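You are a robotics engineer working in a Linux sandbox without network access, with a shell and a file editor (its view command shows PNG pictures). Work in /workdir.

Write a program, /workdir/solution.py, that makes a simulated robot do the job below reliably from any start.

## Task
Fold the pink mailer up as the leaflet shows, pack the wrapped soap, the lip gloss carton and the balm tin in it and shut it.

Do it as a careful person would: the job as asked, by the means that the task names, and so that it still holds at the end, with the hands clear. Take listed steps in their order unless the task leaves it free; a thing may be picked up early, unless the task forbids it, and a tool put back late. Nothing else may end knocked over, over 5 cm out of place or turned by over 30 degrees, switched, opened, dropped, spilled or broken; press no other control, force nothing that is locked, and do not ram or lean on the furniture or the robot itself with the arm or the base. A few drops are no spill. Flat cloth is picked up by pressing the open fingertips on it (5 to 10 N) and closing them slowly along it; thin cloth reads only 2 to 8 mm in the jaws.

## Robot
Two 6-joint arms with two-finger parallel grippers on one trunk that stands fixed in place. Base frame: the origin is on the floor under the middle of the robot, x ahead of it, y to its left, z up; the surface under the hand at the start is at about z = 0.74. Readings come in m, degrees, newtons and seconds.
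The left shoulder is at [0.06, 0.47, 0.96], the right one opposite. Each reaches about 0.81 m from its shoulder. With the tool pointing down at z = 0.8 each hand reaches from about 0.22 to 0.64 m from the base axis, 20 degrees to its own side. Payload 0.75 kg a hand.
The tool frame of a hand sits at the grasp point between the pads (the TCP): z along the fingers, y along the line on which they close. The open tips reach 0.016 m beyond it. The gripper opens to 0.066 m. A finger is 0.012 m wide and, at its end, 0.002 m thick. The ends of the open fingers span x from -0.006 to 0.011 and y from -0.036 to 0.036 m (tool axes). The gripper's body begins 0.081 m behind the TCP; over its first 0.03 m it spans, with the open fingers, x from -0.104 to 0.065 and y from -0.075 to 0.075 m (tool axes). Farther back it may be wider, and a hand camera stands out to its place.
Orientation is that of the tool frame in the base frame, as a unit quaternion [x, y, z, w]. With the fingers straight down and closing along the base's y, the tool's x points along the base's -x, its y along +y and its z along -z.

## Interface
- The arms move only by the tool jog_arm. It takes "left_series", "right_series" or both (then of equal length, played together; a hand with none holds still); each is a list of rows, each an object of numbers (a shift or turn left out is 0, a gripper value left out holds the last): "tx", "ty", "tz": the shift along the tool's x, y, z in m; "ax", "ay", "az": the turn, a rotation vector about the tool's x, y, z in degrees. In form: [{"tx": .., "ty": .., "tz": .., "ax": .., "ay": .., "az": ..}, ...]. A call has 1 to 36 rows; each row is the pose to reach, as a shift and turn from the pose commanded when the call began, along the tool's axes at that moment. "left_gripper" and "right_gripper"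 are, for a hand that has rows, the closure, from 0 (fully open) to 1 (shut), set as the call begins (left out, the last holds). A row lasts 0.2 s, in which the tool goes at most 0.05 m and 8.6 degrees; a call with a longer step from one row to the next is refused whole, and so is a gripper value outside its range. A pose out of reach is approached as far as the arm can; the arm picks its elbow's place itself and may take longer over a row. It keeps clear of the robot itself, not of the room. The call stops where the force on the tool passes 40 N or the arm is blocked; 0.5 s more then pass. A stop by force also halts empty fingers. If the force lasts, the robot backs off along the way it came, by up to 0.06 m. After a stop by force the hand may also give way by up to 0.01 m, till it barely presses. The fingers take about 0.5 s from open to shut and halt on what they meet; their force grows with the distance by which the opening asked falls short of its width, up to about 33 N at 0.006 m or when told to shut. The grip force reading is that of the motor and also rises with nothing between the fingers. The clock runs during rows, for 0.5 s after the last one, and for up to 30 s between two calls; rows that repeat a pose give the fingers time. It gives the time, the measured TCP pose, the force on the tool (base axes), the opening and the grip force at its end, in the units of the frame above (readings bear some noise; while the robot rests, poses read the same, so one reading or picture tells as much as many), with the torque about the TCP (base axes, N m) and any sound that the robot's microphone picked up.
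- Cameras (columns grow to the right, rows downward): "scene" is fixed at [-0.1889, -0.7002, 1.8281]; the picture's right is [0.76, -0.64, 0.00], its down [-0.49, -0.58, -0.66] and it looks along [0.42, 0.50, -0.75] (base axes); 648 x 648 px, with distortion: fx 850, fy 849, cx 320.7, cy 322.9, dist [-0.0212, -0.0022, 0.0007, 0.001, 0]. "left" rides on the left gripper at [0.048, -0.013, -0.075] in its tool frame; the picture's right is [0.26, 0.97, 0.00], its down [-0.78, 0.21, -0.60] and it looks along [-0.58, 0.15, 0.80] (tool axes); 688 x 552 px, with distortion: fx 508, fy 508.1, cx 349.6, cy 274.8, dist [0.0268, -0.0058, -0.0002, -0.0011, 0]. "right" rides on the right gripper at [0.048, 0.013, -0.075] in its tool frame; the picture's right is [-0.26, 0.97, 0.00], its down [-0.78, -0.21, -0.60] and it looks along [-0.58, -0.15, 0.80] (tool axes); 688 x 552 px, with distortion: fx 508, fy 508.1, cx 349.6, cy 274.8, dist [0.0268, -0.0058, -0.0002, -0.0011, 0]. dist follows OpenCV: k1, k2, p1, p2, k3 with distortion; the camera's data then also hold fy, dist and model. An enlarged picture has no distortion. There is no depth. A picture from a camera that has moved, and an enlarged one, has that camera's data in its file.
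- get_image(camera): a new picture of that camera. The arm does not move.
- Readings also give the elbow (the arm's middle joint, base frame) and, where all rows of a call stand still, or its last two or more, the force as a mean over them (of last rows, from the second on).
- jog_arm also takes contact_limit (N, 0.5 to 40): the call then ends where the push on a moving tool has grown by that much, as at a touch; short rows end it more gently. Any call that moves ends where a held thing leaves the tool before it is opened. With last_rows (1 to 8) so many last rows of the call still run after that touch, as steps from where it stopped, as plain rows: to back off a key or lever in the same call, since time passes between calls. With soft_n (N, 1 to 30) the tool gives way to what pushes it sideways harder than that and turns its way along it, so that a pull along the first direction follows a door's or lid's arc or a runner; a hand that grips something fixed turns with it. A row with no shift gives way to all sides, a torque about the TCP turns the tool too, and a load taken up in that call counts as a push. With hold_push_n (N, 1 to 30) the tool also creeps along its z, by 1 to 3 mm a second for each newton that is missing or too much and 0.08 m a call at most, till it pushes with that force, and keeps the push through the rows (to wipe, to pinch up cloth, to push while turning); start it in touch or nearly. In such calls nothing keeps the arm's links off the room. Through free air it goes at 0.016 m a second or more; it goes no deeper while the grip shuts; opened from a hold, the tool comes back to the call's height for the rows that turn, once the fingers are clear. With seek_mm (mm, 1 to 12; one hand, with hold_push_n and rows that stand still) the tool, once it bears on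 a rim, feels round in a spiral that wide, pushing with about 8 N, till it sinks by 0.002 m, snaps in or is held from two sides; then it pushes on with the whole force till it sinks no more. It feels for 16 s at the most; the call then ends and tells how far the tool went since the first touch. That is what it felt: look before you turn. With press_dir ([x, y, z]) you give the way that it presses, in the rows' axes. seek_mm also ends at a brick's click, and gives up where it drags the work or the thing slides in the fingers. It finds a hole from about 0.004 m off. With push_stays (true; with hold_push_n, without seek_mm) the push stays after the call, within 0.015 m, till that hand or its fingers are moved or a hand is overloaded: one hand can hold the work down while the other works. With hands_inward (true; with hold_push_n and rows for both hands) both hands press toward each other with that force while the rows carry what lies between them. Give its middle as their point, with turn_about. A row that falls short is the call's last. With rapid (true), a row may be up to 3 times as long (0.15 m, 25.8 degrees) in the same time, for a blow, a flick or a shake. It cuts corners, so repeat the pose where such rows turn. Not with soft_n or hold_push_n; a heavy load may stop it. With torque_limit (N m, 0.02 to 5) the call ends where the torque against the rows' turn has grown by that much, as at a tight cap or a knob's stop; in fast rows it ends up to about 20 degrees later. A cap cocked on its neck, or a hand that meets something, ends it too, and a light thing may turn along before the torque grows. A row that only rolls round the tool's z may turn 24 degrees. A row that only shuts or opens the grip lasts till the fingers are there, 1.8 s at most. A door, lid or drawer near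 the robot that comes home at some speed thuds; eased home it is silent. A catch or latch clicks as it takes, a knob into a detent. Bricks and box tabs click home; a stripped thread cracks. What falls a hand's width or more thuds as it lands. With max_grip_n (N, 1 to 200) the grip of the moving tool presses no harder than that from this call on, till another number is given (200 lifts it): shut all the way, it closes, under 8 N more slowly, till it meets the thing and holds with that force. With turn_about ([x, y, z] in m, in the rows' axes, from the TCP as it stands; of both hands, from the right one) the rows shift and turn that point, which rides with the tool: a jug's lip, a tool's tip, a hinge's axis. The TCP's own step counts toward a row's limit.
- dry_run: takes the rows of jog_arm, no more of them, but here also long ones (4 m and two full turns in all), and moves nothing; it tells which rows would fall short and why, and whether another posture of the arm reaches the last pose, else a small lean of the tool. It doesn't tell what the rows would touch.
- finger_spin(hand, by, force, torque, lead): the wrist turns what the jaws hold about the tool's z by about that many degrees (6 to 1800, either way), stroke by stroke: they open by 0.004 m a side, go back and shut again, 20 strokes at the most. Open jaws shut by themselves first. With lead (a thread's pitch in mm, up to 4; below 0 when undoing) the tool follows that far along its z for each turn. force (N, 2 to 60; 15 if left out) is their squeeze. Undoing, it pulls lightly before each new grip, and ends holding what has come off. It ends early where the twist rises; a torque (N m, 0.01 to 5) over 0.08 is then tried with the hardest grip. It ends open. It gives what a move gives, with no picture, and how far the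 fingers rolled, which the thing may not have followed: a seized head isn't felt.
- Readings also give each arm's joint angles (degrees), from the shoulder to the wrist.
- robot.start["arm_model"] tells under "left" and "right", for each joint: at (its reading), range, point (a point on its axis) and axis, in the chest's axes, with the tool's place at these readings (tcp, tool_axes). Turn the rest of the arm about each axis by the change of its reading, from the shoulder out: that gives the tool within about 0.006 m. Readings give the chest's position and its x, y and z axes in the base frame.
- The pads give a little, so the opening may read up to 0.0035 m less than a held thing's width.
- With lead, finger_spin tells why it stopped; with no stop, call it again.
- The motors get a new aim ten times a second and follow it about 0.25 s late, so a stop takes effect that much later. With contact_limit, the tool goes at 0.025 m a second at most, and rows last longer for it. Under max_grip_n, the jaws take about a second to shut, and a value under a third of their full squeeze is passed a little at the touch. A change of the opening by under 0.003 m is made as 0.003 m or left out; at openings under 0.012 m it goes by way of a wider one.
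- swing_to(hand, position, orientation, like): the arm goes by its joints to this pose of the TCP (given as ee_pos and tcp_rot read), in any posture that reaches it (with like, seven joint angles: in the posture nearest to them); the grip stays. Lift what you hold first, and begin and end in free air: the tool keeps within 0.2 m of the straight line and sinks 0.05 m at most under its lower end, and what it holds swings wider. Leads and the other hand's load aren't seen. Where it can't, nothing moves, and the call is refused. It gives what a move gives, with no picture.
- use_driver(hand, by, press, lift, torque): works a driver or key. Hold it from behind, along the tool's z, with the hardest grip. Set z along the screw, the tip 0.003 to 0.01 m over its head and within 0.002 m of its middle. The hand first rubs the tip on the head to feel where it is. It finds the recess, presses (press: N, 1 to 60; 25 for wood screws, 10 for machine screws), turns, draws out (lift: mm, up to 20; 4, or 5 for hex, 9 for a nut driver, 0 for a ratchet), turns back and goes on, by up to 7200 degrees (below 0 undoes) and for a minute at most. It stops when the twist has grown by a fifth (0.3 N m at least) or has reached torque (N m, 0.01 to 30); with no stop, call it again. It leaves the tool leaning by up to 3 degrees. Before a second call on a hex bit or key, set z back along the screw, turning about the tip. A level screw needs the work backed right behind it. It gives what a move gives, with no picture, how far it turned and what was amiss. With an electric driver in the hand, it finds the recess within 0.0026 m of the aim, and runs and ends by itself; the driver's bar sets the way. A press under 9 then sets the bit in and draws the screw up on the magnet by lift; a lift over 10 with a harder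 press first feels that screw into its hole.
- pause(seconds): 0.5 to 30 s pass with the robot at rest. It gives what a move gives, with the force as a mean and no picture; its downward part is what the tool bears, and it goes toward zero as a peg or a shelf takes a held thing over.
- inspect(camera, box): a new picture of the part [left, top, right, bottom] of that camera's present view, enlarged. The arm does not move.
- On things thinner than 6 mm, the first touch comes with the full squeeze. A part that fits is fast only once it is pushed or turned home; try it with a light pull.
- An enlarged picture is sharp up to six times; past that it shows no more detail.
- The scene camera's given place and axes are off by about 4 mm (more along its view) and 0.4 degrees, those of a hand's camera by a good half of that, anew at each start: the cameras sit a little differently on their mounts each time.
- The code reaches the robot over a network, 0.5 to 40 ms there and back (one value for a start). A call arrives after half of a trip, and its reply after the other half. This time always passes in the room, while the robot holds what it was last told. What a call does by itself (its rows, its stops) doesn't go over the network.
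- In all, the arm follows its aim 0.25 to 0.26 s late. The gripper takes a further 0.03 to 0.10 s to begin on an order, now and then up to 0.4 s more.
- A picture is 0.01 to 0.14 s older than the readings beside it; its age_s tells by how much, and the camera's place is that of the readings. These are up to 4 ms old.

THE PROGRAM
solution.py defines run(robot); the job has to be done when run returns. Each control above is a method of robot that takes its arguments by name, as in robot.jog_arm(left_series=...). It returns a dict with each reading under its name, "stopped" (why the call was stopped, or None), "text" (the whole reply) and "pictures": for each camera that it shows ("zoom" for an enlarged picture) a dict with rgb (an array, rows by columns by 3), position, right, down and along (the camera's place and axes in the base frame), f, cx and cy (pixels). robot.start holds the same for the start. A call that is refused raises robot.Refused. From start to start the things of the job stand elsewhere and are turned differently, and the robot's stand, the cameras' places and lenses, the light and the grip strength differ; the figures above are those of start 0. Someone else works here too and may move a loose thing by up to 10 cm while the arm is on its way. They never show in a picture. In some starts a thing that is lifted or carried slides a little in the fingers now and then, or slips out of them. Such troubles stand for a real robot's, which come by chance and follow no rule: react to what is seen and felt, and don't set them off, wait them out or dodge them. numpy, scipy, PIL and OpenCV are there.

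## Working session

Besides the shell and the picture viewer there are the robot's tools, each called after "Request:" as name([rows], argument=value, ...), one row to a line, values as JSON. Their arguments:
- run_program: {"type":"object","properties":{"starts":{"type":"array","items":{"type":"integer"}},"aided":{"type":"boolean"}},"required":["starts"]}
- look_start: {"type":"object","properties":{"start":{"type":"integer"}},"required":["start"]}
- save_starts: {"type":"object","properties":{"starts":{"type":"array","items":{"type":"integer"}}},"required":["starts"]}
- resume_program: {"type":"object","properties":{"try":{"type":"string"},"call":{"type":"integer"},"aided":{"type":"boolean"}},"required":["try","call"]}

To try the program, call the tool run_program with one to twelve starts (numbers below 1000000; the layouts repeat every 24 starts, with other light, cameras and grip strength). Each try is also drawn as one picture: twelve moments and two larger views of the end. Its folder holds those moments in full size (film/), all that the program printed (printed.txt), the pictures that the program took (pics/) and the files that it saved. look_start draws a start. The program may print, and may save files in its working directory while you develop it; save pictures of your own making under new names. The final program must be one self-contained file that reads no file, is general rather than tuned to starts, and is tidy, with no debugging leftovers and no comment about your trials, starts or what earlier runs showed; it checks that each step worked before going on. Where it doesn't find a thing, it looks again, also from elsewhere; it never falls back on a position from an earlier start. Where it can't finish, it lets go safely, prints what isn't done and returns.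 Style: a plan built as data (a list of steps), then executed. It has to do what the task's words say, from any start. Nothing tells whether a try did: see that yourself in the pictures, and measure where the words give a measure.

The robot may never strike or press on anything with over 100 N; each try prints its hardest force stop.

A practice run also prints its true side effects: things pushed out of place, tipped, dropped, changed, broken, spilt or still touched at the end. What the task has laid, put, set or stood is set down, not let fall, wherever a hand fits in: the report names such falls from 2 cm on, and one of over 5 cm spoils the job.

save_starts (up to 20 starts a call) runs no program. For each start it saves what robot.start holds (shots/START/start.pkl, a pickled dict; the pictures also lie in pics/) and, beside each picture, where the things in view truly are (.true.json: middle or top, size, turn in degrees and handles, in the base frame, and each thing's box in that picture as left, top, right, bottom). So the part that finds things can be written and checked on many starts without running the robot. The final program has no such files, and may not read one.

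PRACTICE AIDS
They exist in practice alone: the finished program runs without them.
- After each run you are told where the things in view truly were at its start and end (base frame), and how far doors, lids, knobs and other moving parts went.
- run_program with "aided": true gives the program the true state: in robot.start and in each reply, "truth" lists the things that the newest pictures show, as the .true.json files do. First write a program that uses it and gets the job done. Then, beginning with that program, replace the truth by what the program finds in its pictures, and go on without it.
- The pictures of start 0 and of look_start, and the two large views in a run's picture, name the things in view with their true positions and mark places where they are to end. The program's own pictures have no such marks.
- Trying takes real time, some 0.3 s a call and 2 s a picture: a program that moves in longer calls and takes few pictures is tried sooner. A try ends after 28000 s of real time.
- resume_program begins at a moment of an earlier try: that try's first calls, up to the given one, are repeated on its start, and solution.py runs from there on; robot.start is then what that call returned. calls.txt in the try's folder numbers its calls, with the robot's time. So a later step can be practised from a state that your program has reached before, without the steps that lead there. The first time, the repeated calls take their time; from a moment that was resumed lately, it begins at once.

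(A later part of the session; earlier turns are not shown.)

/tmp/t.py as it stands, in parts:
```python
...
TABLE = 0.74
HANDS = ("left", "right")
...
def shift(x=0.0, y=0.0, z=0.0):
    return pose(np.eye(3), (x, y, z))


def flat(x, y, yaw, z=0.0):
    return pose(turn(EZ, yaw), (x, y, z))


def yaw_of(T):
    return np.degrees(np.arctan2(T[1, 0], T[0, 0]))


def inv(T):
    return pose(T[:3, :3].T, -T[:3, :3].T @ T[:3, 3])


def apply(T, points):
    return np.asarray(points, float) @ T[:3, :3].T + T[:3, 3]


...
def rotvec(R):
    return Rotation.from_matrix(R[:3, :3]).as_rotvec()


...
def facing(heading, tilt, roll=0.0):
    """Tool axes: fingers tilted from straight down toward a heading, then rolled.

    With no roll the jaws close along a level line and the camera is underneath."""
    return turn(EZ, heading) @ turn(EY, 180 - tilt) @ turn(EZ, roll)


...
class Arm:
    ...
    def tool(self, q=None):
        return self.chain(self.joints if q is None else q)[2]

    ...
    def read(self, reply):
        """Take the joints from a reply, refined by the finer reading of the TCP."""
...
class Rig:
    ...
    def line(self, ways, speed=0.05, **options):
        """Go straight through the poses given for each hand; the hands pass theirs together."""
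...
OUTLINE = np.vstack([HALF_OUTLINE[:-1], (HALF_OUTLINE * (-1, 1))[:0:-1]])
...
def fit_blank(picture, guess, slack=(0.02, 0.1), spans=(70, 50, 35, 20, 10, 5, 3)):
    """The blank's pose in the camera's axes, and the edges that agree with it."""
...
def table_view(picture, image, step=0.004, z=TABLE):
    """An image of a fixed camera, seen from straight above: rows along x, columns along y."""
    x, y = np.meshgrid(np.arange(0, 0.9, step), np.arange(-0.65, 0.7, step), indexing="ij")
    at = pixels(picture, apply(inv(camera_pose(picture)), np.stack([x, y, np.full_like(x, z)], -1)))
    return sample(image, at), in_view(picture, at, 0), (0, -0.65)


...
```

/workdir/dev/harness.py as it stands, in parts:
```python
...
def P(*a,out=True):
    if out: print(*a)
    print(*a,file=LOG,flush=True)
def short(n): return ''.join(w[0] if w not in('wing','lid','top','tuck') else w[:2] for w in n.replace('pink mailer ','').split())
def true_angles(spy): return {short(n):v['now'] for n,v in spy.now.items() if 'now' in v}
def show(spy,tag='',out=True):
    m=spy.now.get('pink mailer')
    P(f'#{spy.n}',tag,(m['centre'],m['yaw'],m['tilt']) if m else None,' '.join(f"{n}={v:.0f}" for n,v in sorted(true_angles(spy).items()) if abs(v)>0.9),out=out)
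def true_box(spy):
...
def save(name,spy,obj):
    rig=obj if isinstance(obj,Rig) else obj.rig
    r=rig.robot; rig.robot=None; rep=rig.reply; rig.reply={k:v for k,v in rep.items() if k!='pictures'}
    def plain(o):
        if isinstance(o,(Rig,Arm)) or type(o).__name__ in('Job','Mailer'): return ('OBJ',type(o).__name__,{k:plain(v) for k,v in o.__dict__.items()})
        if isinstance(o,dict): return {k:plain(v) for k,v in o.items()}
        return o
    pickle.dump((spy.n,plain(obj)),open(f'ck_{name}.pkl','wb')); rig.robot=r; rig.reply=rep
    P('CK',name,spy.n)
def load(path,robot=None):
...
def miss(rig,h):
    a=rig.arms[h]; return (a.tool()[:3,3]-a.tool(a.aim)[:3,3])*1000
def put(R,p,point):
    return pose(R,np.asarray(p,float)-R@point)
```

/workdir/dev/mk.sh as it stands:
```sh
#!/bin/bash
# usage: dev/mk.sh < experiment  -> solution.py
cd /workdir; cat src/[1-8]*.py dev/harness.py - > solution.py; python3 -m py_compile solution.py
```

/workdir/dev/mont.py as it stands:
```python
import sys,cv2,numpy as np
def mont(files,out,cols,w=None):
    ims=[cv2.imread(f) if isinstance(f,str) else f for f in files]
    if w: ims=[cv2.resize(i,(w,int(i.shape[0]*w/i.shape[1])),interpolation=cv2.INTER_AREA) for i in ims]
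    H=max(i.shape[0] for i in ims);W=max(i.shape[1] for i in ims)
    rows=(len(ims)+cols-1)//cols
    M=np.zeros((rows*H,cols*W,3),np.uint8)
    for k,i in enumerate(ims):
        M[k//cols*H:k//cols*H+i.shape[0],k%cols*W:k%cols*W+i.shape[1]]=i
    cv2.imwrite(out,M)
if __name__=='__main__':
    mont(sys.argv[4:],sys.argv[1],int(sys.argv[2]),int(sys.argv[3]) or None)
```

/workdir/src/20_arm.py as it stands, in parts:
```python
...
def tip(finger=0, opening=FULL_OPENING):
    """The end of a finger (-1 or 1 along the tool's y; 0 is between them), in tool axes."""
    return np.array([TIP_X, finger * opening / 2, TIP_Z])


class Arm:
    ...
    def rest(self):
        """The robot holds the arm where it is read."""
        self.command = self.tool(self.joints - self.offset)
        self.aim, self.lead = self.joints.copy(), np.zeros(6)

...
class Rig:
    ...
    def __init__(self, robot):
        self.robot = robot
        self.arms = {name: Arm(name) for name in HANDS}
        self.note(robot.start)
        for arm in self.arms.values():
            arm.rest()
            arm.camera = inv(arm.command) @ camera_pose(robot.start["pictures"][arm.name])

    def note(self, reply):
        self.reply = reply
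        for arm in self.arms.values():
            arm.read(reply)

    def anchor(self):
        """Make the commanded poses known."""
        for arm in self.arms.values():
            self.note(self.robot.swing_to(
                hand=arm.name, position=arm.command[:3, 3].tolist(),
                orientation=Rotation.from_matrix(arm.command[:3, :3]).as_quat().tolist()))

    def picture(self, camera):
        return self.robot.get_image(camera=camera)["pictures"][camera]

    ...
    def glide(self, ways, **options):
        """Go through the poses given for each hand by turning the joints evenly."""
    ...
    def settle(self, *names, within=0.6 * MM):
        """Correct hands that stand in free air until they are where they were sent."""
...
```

View /workdir/out/m.png

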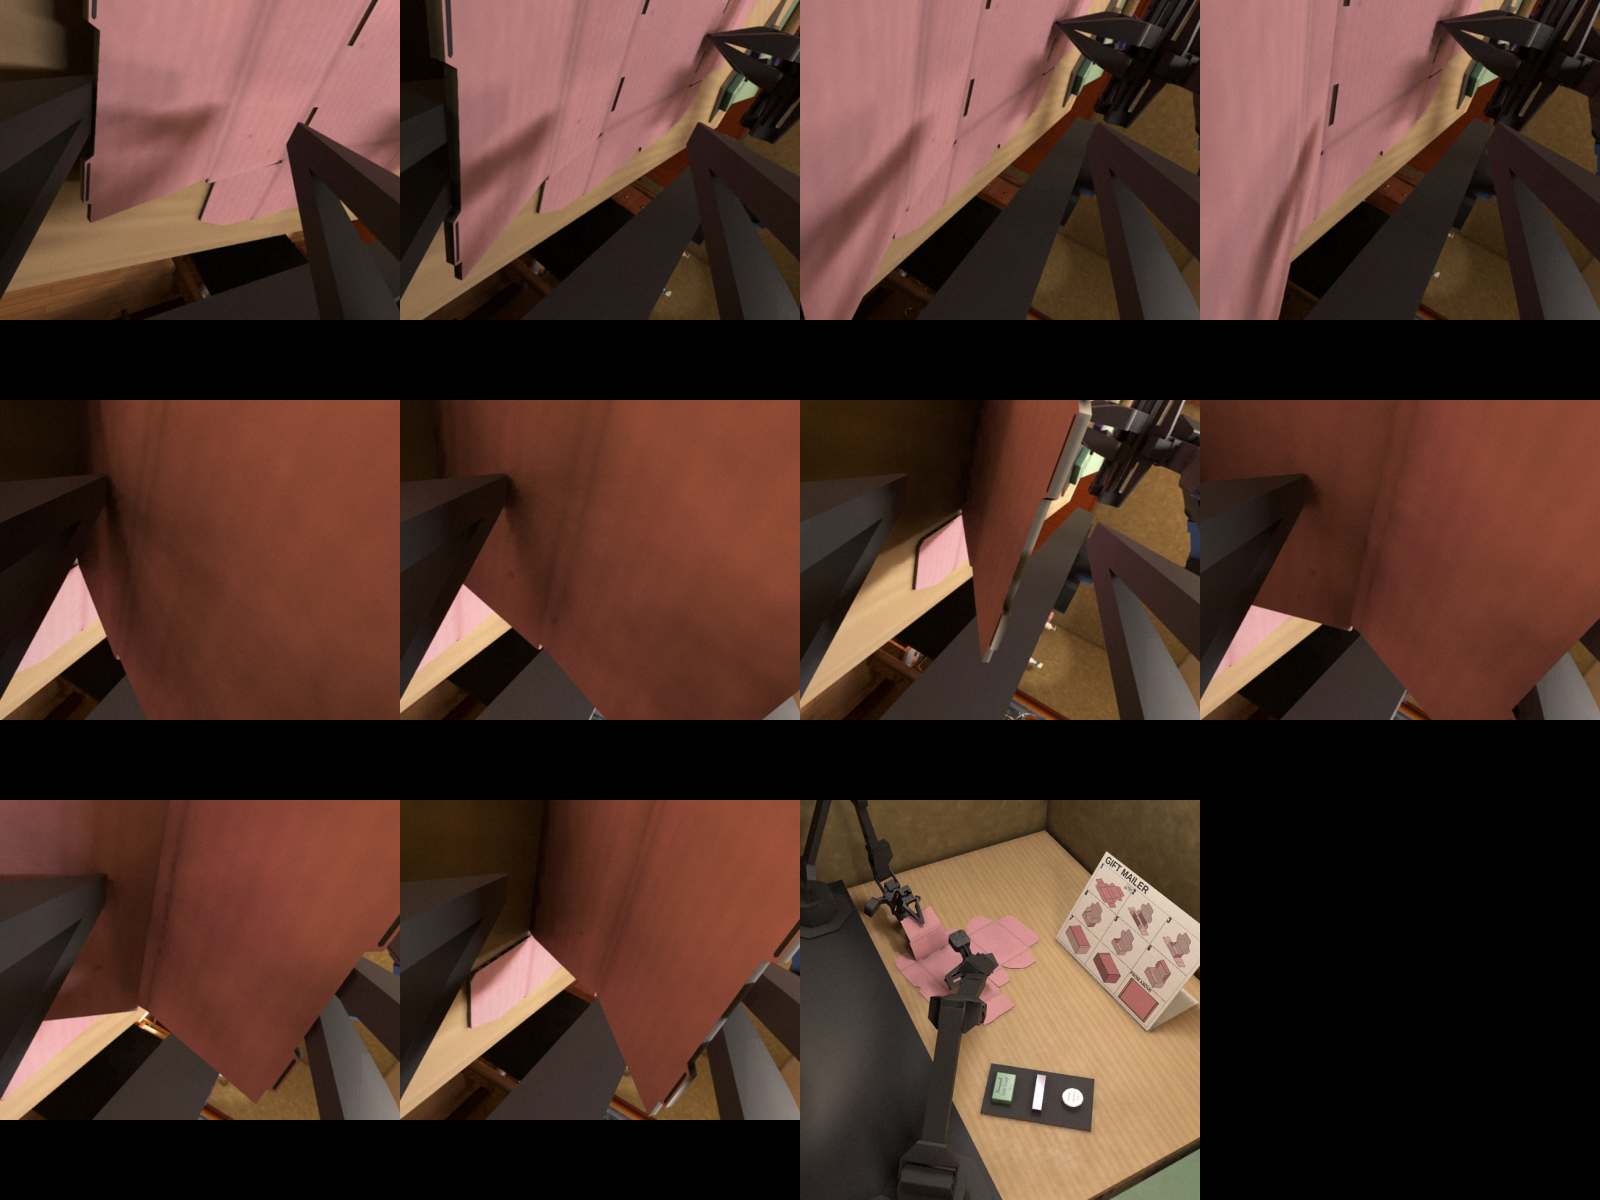

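```bash
cd /workdir && cat > dev/lib.py <<'E'
import glob,os,sys
_src=''.join(open(f).read() for f in sorted(glob.glob('/workdir/src/[1-8]*.py')))
exec(compile(_src,'src','exec'))
import pickle,json
np.set_printoptions(suppress=True, linewidth=200, precision=1)
def load_pic(path):
    path=path.replace('.png','').replace('.json','')
    d=json.load(open(path+'.json')); d['rgb']=cv2.imread(path+'.png')[:,:,::-1].copy(); return d
def truth(n):
    out={}
    for f in glob.glob(f'/workdir/shots/{n}/pics/*.true.json'):
        for t in json.load(open(f))['things']: out[t['name']]=t
    return out
E
cat > /tmp/a.py <<'E'
exec(open('/workdir/dev/lib.py').read())
ims=[];names=set()
for n in range(24):
    s=pickle.load(open(f'/workdir/shots/{n}/start.pkl','rb')); p=s['pictures']['scene']; T=truth(n); names|=set(T)
    v,sh,c=table_view(p,p['rgb'],0.004); v=(v*sh[...,None]).astype(np.uint8)[::-1,::-1].copy()
    H,W=v.shape[:2]
    px=lambda x,y:(int(W-1-(y+0.65)/0.004),int(H-1-x/0.004))
    m=T['pink mailer']; B=flat(*m['centre'][:2],m['yaw'])
    cv2.polylines(v,[np.array([px(*apply(B,(*q,0))[:2]) for q in OUTLINE])],True,(255,255,255))
    b=T['project board']; B=flat(*b['centre'][:2],b['yaw'])
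    cv2.polylines(v,[np.array([px(*apply(B,(a*.07,c*.13,0))[:2]) for a,c in((1,1),(1,-1),(-1,-1),(-1,1))])],True,(0,255,255))
    for x in (0.2,0.4,0.6): cv2.line(v,px(x,0.02),px(x,-0.02),(0,255,0))
    cv2.line(v,px(0.2,0),px(0.6,0),(0,255,0)); cv2.putText(v,str(n),(3,16),0,0.6,(255,255,255),2)
    ims.append(v)
    print(n,m['centre'][:2],m['yaw'],b['centre'][:2],b['yaw'],np.round(s['chest position'],3))
cv2.imwrite('/workdir/out/m.png',np.vstack([np.hstack(ims[i:i+4]) for i in range(0,24,4)])[:,:,::-1])
print(names)
E
python3 /tmp/a.py
```

```text
0 [0.354, 0.098] -117.0 [0.372, -0.335] -180.0 [-0. -0.  1.]
1 [0.353, 0.077] -77.0 [0.434, -0.311] -4.0 [ 0. -0.  1.]
2 [0.41, 0.28] -64.0 [0.531, -0.157] -133.0 [0. 0. 1.]
3 [0.409, 0.287] -56.0 [0.465, -0.171] 170.0 [-0.  0.  1.]
4 [0.365, 0.237] -61.0 [0.366, -0.218] -158.0 [-0.  0.  1.]
5 [0.3, 0.141] -105.0 [0.358, -0.277] 17.0 [-0.  0.  1.]
6 [0.371, 0.141] -87.0 [0.515, -0.168] 86.0 [ 0. -0.  1.]
7 [0.384, 0.16] -77.0 [0.487, -0.234] 28.0 [-0. -0.  1.]
8 [0.32, 0.16] -73.0 [0.396, -0.169] 88.0 [0. 0. 1.]
9 [0.357, 0.155] -78.0 [0.381, -0.32] 53.0 [ 0. -0.  1.]
10 [0.323, 0.198] -59.0 [0.395, -0.28] 111.0 [-0.  0.  1.]
11 [0.411, 0.129] -59.0 [0.459, -0.263] 81.0 [0. 0. 1.]
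12 [0.287, 0.268] -61.0 [0.34, -0.178] -158.0 [-0.  0.  1.]
13 [0.29, 0.147] -63.0 [0.403, -0.315] -161.0 [0. 0. 1.]
14 [0.355, 0.141] -57.0 [0.442, -0.21] -169.0 [-0. -0.  1.]Traceback (most recent call last):
  File "/tmp/a.py", line 10, in <module>
    b=T['project board']; B=flat(*b['centre'][:2],b['yaw'])
      ~^^^^^^^^^^^^^^^^^
KeyError: 'project board'
```

View /workdir/out/m.png

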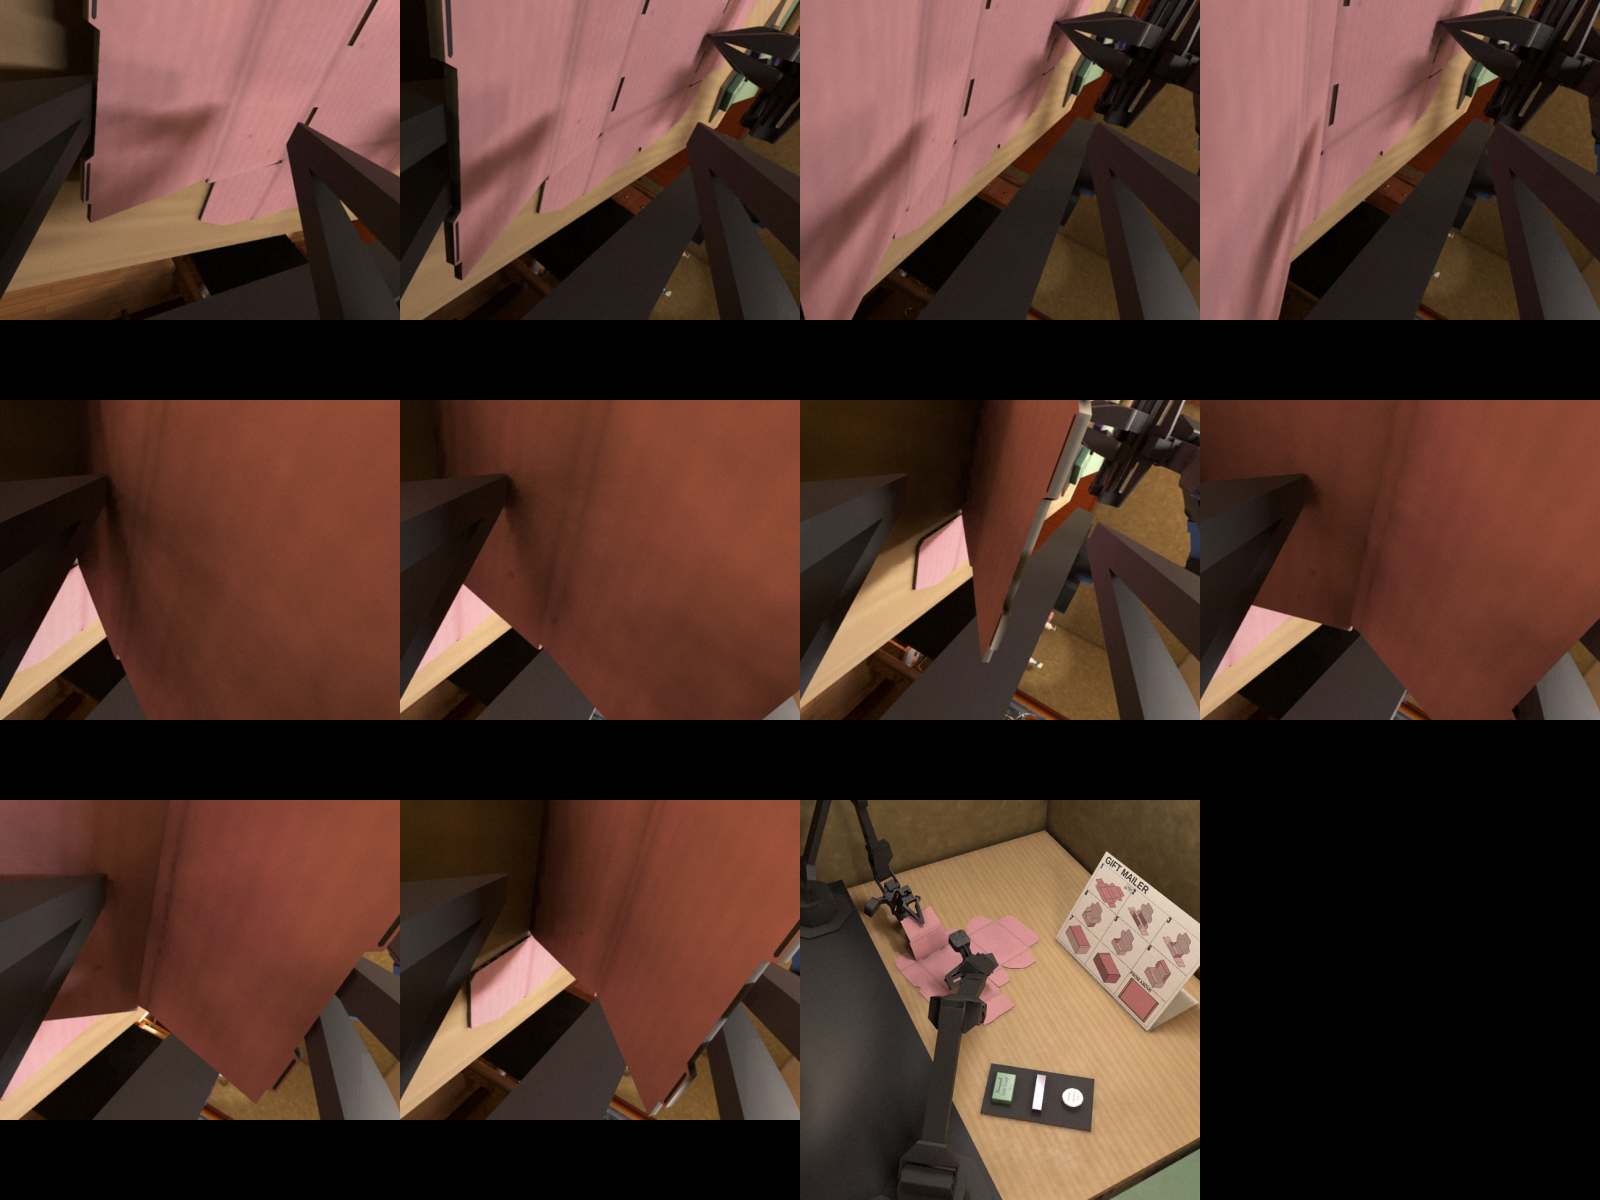

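```bash
cd /workdir && sed -i "s/b=T\['project board'\]/b=T.get('project board',dict(centre=[0,0],yaw=0))/" /tmp/a.py && python3 /tmp/a.py | tail -10
```

```text
15 [0.423, 0.23] -83.0 [0, 0] 0 [ 0. -0.  1.]
16 [0.413, 0.206] -87.0 [0.488, -0.226] 61.0 [-0.  0.  1.]
17 [0.31, 0.118] -72.0 [0, 0] 0 [-0. -0.  1.]
18 [0.364, 0.239] -71.0 [0.391, -0.171] 10.0 [ 0. -0.  1.]
19 [0.379, 0.194] -74.0 [0, 0] 0 [-0. -0.  1.]
20 [0.36, 0.107] -114.0 [0.478, -0.263] -174.0 [-0. -0.  1.]
21 [0.281, 0.2] -64.0 [0.408, -0.158] 92.0 [-0. -0.  1.]
22 [0.311, 0.23] -59.0 [0.381, -0.212] 79.0 [-0.  0.  1.]
23 [0.301, 0.061] -92.0 [0.419, -0.244] 99.0 [-0. -0.  1.]
{'pink mailer inside', 'pink mailer left back ear', 'lip gloss carton', 'wrapped soap', 'pink mailer left outer wall', 'pink mailer back wall', 'balm tin', 'pink mailer left front ear', 'pink mailer right wall top', 'pink mailer right front ear', 'pink mailer', 'pink mailer left inner wall', 'pink mailer right lid wing', 'project board', 'pink mailer lid', 'pink mailer front wall', 'pink mailer tuck flap', 'pink mailer left lid wing', 'pink mailer right outer wall', 'pink mailer right back ear', 'pink mailer right inner wall', 'pink mailer left wall top'}
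```

View /workdir/out/m.png

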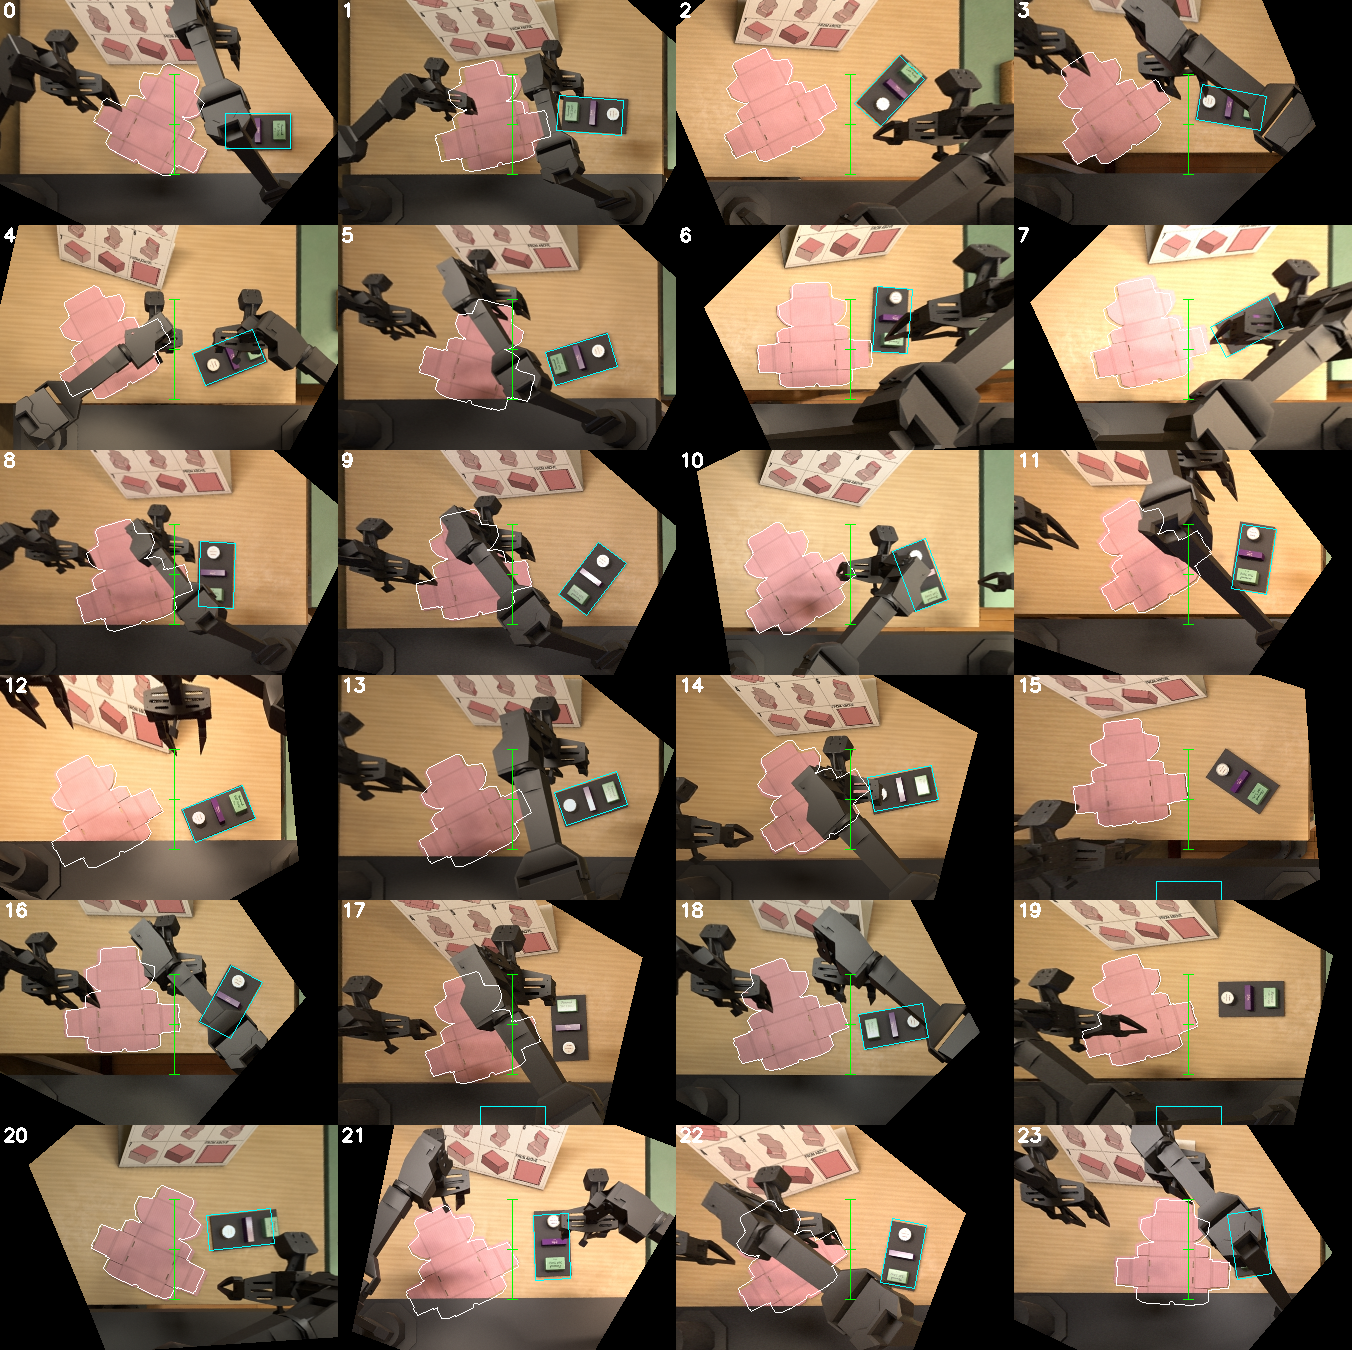

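```bash
cd /workdir && python3 - <<'E'
import re
s=open('src/20_arm.py').read()
s=s.replace('''                for arm in self.arms.values():
                    arm.rest()
                return False
            for name, poses in orders.items():
                self.arms[name].command = poses[first:first + 36][-1]
''','''                for arm in self.arms.values():
                    arm.rest()
                return False
            for name, poses in orders.items():
                self.arms[name].command = poses[first:first + 36][-1]
            if "out of reach" in self.reply["text"]:
                for name in orders:
                    self.arms[name].rest()
                self.anchor(orders)
                return False
''')
s=s.replace('''    def anchor(self):
        """Make the commanded poses known."""
        for arm in self.arms.values():
''','''    def anchor(self, names=HANDS):
        """Make the commanded poses known."""
        for arm in (self.arms[name] for name in names):
''')
open('src/20_arm.py','w').write(s)
E
grep -rh "NOTE" runs/*/log.txt | head -5
dev/mk.sh <<'E'
def run(robot):
    spy,rig=load('011_start9/ck_cal.pkl',robot); B=rig.B
    L,R=rig.arms['left'],rig.arms['right']
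    G=lambda B,z: B@put(facing(0,0,0),(0,0,z),tip())
    rig.glide({'left':G(B,0.08)}); rig.line({'left':G(B,0.012)},free=True); rig.settle('left')
    rig.line({'left':G(B,-0.001)},speed=0.015); P(miss(rig,'left'),rig.reply['left_ft_force'])
    B2=flat(0.42,0.17,-20,TABLE)
    rig.line({'left':G(B2,-0.001)},speed=0.04); P(miss(rig,'left'),rig.reply['left_ft_force'])
    rig.line({'left':G(B2,0.1)}); rig.picture('scene'); show(spy,'dragged')
    B=true_box(spy)@shift(); err=inv(B2)@B; P(err[:3,3]*1000,yaw_of(err))
    rig.B=B; save('drag',spy,rig)
    # one-handed lift of the front wall at the notch
    # heading -v (=-90), roll 90: lower finger is -1 (toward the heading's back side)
    def H(a,z,op,dv=0):
        R=facing(-90,a,90); s=1 if (R@tip(1)-R@tip(-1))[1]>0 else -1
        return B@put(R,(0,-0.1122-0.002+0.066+dv,z),tip(s,op))
    rig.glide({'left':H(-2,0.06,0.066)}); rig.line({'left':H(-2,0.012,0.066)},free=True); rig.settle('left'); rig.picture('left')
    rig.line({'left':H(-2,0.0,0.066)},speed=0.012); P(miss(rig,'left'),rig.reply['left_ft_force']); rig.picture('left')
    rig.line({'left':H(-2,0.0,0.060)},speed=0.012,jaws={'left':0.060},wait=2); P(miss(rig,'left'),L.opening,rig.reply['left_grasp_force']); show(spy,'pinched'); rig.picture('left')
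    for a in (10,25,40,55):
        rig.line({'left':H(a,0.0,0.060)},speed=0.03); P(miss(rig,'left'),L.opening,rig.reply['left_grasp_force']); show(spy,f'a{a}')
    rig.picture('left')
    rig.line({'left':H(55,0.0,0.066)},jaws={'left':0.066},wait=2); show(spy,'open')
    rig.line({'left':H(55,0.08,0.066)}); rig.picture('scene'); show(spy,'up')
E
```

```text
NOTE 26 ["left hand out of reach, approached as far as the arm can: row 2 (row 2: the arm would meet the robot's body; short by 0.004 m and 0.0 degrees)"]
```

Request:
resume_program(try="011_start9", call=24, aided=true)

```text
start 9: the program ran to its end; ended at 96 s after 28 calls; force stops 0; side effects: none; picture: runs/015_start9/film.png
truly, at the start (base frame, m): pink mailer middle [0.357, 0.155, 0.741], turned -78.0 degrees; wrapped soap middle [0.314, -0.269, 0.755], turned 53.0 degrees; pink mailer inside top [0.361, 0.156, 0.743], turned -78.0 degrees; lip gloss carton middle [0.381, -0.32, 0.755], turned 53.0 degrees; balm tin middle [0.445, -0.369, 0.754], turned 53.0 degrees; project board middle [0.381, -0.32, 0.743], turned 53.0 degrees; pink mailer right front ear middle [0.294, 0.023, 0.741], turned to -0.0 degrees (shut 90.0, open 0.0); pink mailer front wall middle [0.269, 0.136, 0.741], turned to 0.0 degrees (shut 90.0, open 0.0); pink mailer right outer wall middle [0.384, 0.033, 0.741], turned to -0.0 degrees (shut 90.0, open 0.0); pink mailer right wall top middle [0.391, -0.001, 0.741], turned to 0.0 degrees (shut 90.0, open 0.0); pink mailer right inner wall middle [0.398, -0.034, 0.741], turned to 0.0 degrees (shut 90.0, open 0.0); pink mailer right back ear middle [0.469, 0.061, 0.741], turned to 0.0 degrees (shut 90.0, open 0.0); pink mailer back wall middle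 [0.446, 0.174, 0.741], turned to -0.0 degrees (shut 90.0, open 0.0); pink mailer left front ear middle [0.245, 0.25, 0.741], turned to -0.0 degrees (shut 90.0, open 0.0); pink mailer left outer wall middle [0.331, 0.277, 0.741], turned to -0.0 degrees (shut 90.0, open 0.0); pink mailer left wall top middle [0.323, 0.312, 0.741], turned to 0.0 degrees (shut 90.0, open 0.0)
truly, at the end (base frame, m): pink mailer middle [0.391, 0.177, 0.741], turned -77.0 degrees; wrapped soap middle [0.314, -0.269, 0.755], turned 53.0 degrees; pink mailer inside top [0.395, 0.177, 0.743], turned -77.0 degrees; lip gloss carton middle [0.381, -0.32, 0.755], turned 53.0 degrees; balm tin middle [0.445, -0.369, 0.754], turned 53.0 degrees; pink mailer front wall middle [0.304, 0.156, 0.742], turned to 0.0 degrees (shut 90.0, open 0.0); pink mailer left front ear middle [0.278, 0.269, 0.742], turned to 0.0 degrees (shut 90.0, open 0.0); pink mailer left outer wall middle [0.363, 0.298, 0.742], turned to 0.0 degrees (shut 90.0, open 0.0); pink mailer right front ear middle [0.332, 0.043, 0.742], turned to 0.0 degrees (shut 90.0, open 0.0); pink mailer right outer wall middle [0.42, 0.055, 0.742], turned to 0.0 degrees (shut 90.0, open 0.0); pink mailer back wall middle [0.48, 0.198, 0.742], turned to 0.0 degrees (shut 90.0, open 0.0); pink mailer left wall top middle [0.354, 0.332, 0.742], turned to -0.0 degrees (shut 90.0, open 0.0); pink mailer right wall top middle [0.429, 0.021, 0.742], turned to 0.0 degrees (shut 90.0, open 0.0); pink mailer left back ear middle [0.451, 0.31, 0.742], turned to 0.0 degrees (shut 90.0, open 0.0); pink mailer right back ear middle [0.505, 0.084, 0.742], turned to 0.0 degrees (shut 90.0, open 0.0); pink mailer left inner wall middle [0.346, 0.365, 0.742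], turned to -0.0 degrees (shut 90.0, open 0.0)
truly, parts that move: pink mailer right front ear turns from 90 (shut) to 0 (open) degrees: -0 at the start, -0 to -0 on the way, 0 at the end; pink mailer front wall turns from 90 (shut) to 0 (open) degrees: 0 at the start, 0 to 0 on the way, 0 at the end; pink mailer right outer wall turns from 90 (shut) to 0 (open) degrees: -0 at the start, -0 to -0 on the way, 0 at the end; pink mailer right wall top turns from 90 (shut) to 0 (open) degrees: 0 at the start, 0 to 0 on the way, 0 at the end; pink mailer right inner wall turns from 90 (shut) to 0 (open) degrees: 0 at the start, 0 to 0 on the way, -0 at the end; pink mailer right back ear turns from 90 (shut) to 0 (open) degrees: 0 at the start, 0 to 0 on the way, 0 at the end; pink mailer back wall turns from 90 (shut) to 0 (open) degrees: -0 at the start, -0 to -0 on the way, 0 at the end; pink mailer left front ear turns from 90 (shut) to 0 (open) degrees: -0 at the start, -0 to -0 on the way, 0 at the end
[ 1.3 -0.6  5.1] [-2.0, 1.0, 17.2]
[-0.9 -6.   6.3] [-13.6, 6.2, 11.9]
#33 dragged ([0.387, 0.179, 0.742], -77.0, 0) 
[-34.5  -2.8   0. ] -56.72981577849095
CK drag 33
[-0.7  0.6  6.9] [-3.0, 6.4, 25.3]
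[-4.  -1.2  6.5] 0.0611 2.5
#43 pinched ([0.389, 0.178, 0.742], -77.0, 0) 
[-1.9 -2.   4.9] 0.0592 0.0
#45 a10 ([0.39, 0.177, 0.741], -77.0, 0) 
[-1.2 -1.3  5. ] 0.0589 0.0
#46 a25 ([0.39, 0.177, 0.741], -77.0, 0) 
[-1.  -1.   5.3] 0.0589 0.0
#47 a40 ([0.39, 0.177, 0.741], -77.0, 0) 
[-0.6 -0.6  5.6] 0.0589 0.0
#48 a55 ([0.39, 0.177, 0.741], -77.0, 0) 
#50 open ([0.391, 0.177, 0.741], -77.0, 0) 
#52 up ([0.391, 0.177, 0.741], -77.0, 0)
```

```bash
cd /workdir && python3 dev/mont.py out/m.png 2 688 runs/015_start9/pics/*left.png; ls runs/015_start9/pics
```

```text
045_scene.json
045_scene.png
053_left.json
053_left.png
056_left.json
056_left.png
058_left.json
058_left.png
064_left.json
064_left.png
067_scene.json
067_scene.png
```

View /workdir/out/m.png

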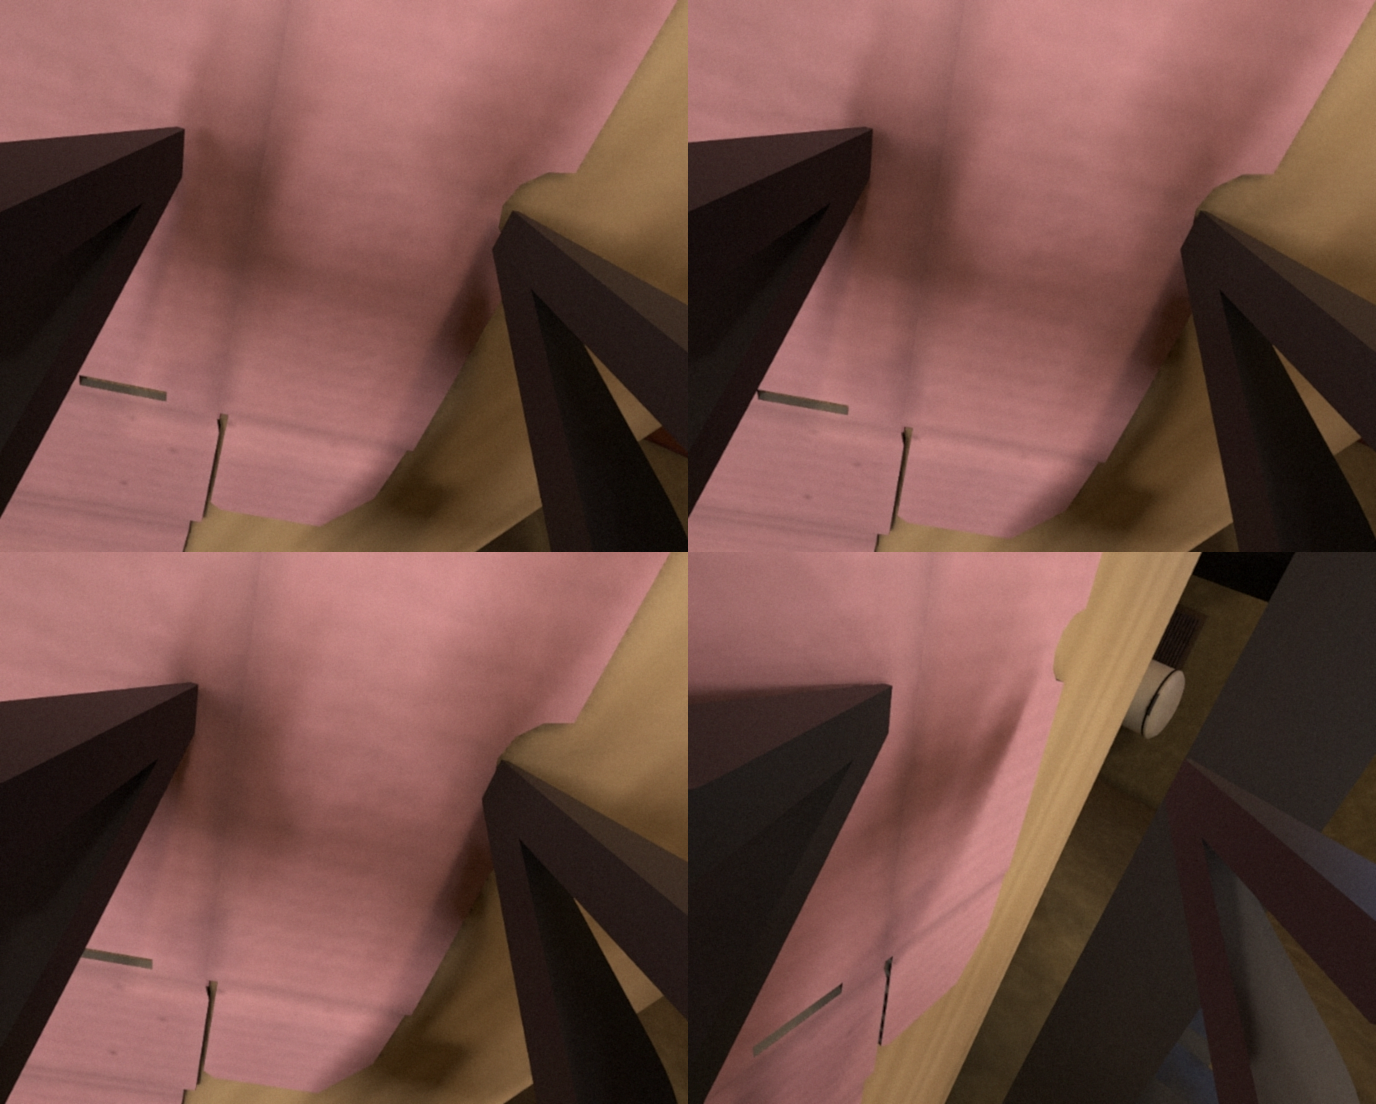

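```bash
cd /workdir && cat >> dev/harness.py <<'E'
def relook(rig,h,B,spans=(50,35,20,10,5,3)):
    a=rig.arms[h]; pic=rig.picture(h); cam=a.tool()@a.camera
    seen,match=fit_blank(pic,inv(cam)@B,slack=(0.003,0.01),spans=spans)
    N=cam@seen; e=inv(B)@N; P('relook',len(match[0]),e[:3,3]*1000,np.degrees(rotvec(e)))
    return N
def low_finger(R,d):
    return 1 if (R[:,1]@np.asarray(d,float))>0 else -1
E
dev/mk.sh <<'E'
def run(robot):
    spy,rig=load('015_start9/ck_drag.pkl',robot); B=rig.B
    L,R=rig.arms['left'],rig.arms['right']
    def H(a,z,op,dv=0):
        R=facing(-90,a,90); s=low_finger(R,(0,1,0))
        return B@put(R,(0,-0.1122-0.002+0.066+dv,z),tip(s,op))
    rig.glide({'left':H(-2,0.06,0.066)}); B=relook(rig,'left',B); rig.line({'left':H(-2,0.012,0.066)},free=True); rig.settle('left'); B=relook(rig,'left',B)
    rig.line({'left':H(-2,0.008,0.066)},free=True); rig.settle('left')
    rig.line({'left':H(-2,0.0,0.066)},speed=0.012); P(miss(rig,'left'),rig.reply['left_ft_force']); rig.picture('left')
    rig.line({'left':H(-2,0.0,0.060)},speed=0.012,jaws={'left':0.060},wait=2); P(miss(rig,'left'),L.opening,rig.reply['left_grasp_force']); show(spy,'pinched'); rig.picture('left')
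    for a in (10,25,40,55):
        rig.line({'left':H(a,0.0,0.060)},speed=0.03); P(miss(rig,'left'),L.opening,rig.reply['left_grasp_force']); show(spy,f'a{a}')
    rig.picture('left')
    rig.line({'left':H(55,0.0,0.066)},jaws={'left':0.066},wait=2); show(spy,'open')
    rig.line({'left':H(55,0.08,0.066)}); rig.picture('scene'); show(spy,'up'); rig.B=B; save('up',spy,rig)
E
```

```text
(no output)
```

Request:
resume_program(try="015_start9", call=33, aided=true)

```text
start 9: the program ran to its end; ended at 98 s after 23 calls; force stops 0; side effects: none; picture: runs/016_start9/film.png
truly, at the start (base frame, m): pink mailer middle [0.357, 0.155, 0.741], turned -78.0 degrees; wrapped soap middle [0.314, -0.269, 0.755], turned 53.0 degrees; pink mailer inside top [0.361, 0.156, 0.743], turned -78.0 degrees; lip gloss carton middle [0.381, -0.32, 0.755], turned 53.0 degrees; balm tin middle [0.445, -0.369, 0.754], turned 53.0 degrees; project board middle [0.381, -0.32, 0.743], turned 53.0 degrees; pink mailer right front ear middle [0.294, 0.023, 0.741], turned to -0.0 degrees (shut 90.0, open 0.0); pink mailer front wall middle [0.269, 0.136, 0.741], turned to 0.0 degrees (shut 90.0, open 0.0); pink mailer right outer wall middle [0.384, 0.033, 0.741], turned to -0.0 degrees (shut 90.0, open 0.0); pink mailer right wall top middle [0.391, -0.001, 0.741], turned to 0.0 degrees (shut 90.0, open 0.0); pink mailer right inner wall middle [0.398, -0.034, 0.741], turned to 0.0 degrees (shut 90.0, open 0.0); pink mailer right back ear middle [0.469, 0.061, 0.741], turned to 0.0 degrees (shut 90.0, open 0.0); pink mailer back wall middle [0.446, 0.174, 0.741], turned to -0.0 degrees (shut 90.0, open 0.0); pink mailer left front ear middle [0.245,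 0.25, 0.741], turned to -0.0 degrees (shut 90.0, open 0.0); pink mailer left outer wall middle [0.331, 0.277, 0.741], turned to -0.0 degrees (shut 90.0, open 0.0); pink mailer left wall top middle [0.323, 0.312, 0.741], turned to 0.0 degrees (shut 90.0, open 0.0)
truly, at the end (base frame, m): pink mailer middle [0.391, 0.178, 0.741], turned -77.0 degrees; wrapped soap middle [0.314, -0.269, 0.755], turned 53.0 degrees; pink mailer inside top [0.395, 0.179, 0.743], turned -77.0 degrees; lip gloss carton middle [0.381, -0.32, 0.755], turned 53.0 degrees; balm tin middle [0.445, -0.369, 0.754], turned 53.0 degrees; pink mailer front wall middle [0.303, 0.157, 0.742], turned to 0.0 degrees (shut 90.0, open 0.0); pink mailer left front ear middle [0.277, 0.271, 0.742], turned to 0.0 degrees (shut 90.0, open 0.0); pink mailer right front ear middle [0.331, 0.045, 0.742], turned to 0.0 degrees (shut 90.0, open 0.0); pink mailer left outer wall middle [0.362, 0.3, 0.742], turned to 0.0 degrees (shut 90.0, open 0.0); pink mailer right outer wall middle [0.42, 0.057, 0.742], turned to 0.0 degrees (shut 90.0, open 0.0); pink mailer back wall middle [0.479, 0.199, 0.742], turned to 0.0 degrees (shut 90.0, open 0.0); pink mailer left wall top middle [0.354, 0.334, 0.742], turned to 0.0 degrees (shut 90.0, open 0.0); pink mailer right wall top middle [0.428, 0.023, 0.742], turned to -0.0 degrees (shut 90.0, open 0.0); pink mailer left back ear middle [0.451, 0.312, 0.742], turned to 0.0 degrees (shut 90.0, open 0.0); pink mailer right back ear middle [0.505, 0.086, 0.742], turned to 0.0 degrees (shut 90.0, open 0.0); pink mailer left inner wall middle [0.346, 0.367, 0.742], turned to 0.0 degrees (shut 90.0, open 0.0)
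truly, parts that move: pink mailer right front ear turns from 90 (shut) to 0 (open) degrees: -0 at the start, -0 to -0 on the way, 0 at the end; pink mailer front wall turns from 90 (shut) to 0 (open) degrees: 0 at the start, 0 to 0.2 on the way, 0 at the end; pink mailer right outer wall turns from 90 (shut) to 0 (open) degrees: -0 at the start, -0 to -0 on the way, 0 at the end; pink mailer right wall top turns from 90 (shut) to 0 (open) degrees: 0 at the start, 0 to 0 on the way, -0 at the end; pink mailer right inner wall turns from 90 (shut) to 0 (open) degrees: 0 at the start, 0 to 0 on the way, -0 at the end; pink mailer right back ear turns from 90 (shut) to 0 (open) degrees: 0 at the start, 0 to 0 on the way, 0 at the end; pink mailer back wall turns from 90 (shut) to 0 (open) degrees: -0 at the start, -0 to -0 on the way, 0 at the end; pink mailer left front ear turns from 90 (shut) to 0 (open) degrees: -0 at the start, -0 to -0 on the way, 0 at the end
relook 102 [ 4.  -2.5  1.9] [ 0.2 -0.4 -0.4]
relook 57 [-0.2 -0.5  0.2] [0.1 0.1 0. ]
[ 0.3 -1.1  3. ] [-4.3, 6.2, 11.7]
[-1.8 -1.9  3. ] 0.0611 2.5
#47 pinched ([0.389, 0.179, 0.742], -76.0, 0) 
[ 0.8 -1.7  2.8] 0.0592 0.0
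#49 a10 ([0.391, 0.178, 0.741], -77.0, 0) 
[ 1.2 -1.3  3.2] 0.0592 0.0
#50 a25 ([0.391, 0.178, 0.741], -77.0, 0) 
[ 1.2 -1.1  3.4] 0.0592 0.1
#51 a40 ([0.391, 0.178, 0.741], -77.0, 0) 
[ 1.6 -0.4  3.8] 0.0592 0.0
#52 a55 ([0.391, 0.178, 0.741], -77.0, 0) 
#54 open ([0.391, 0.178, 0.741], -77.0, 0) 
#56 up ([0.391, 0.178, 0.741], -77.0, 0) 
CK up 56
```

```bash
cd /workdir && ls runs/016_start9/pics; python3 - <<'E'
import cv2,glob,numpy as np
fs=sorted(glob.glob('runs/016_start9/pics/*left.png'))[1:4]
cv2.imwrite('out/m.png',np.hstack([cv2.resize(cv2.imread(f)[130:330,430:610],None,fx=2.5,fy=2.5,interpolation=cv2.INTER_CUBIC) for f in fs]))
E
```

```text
046_scene.json
046_scene.png
049_left.json
049_left.png
055_left.json
055_left.png
061_left.json
061_left.png
063_left.json
063_left.png
069_left.json
069_left.png
073_scene.json
073_scene.png
```

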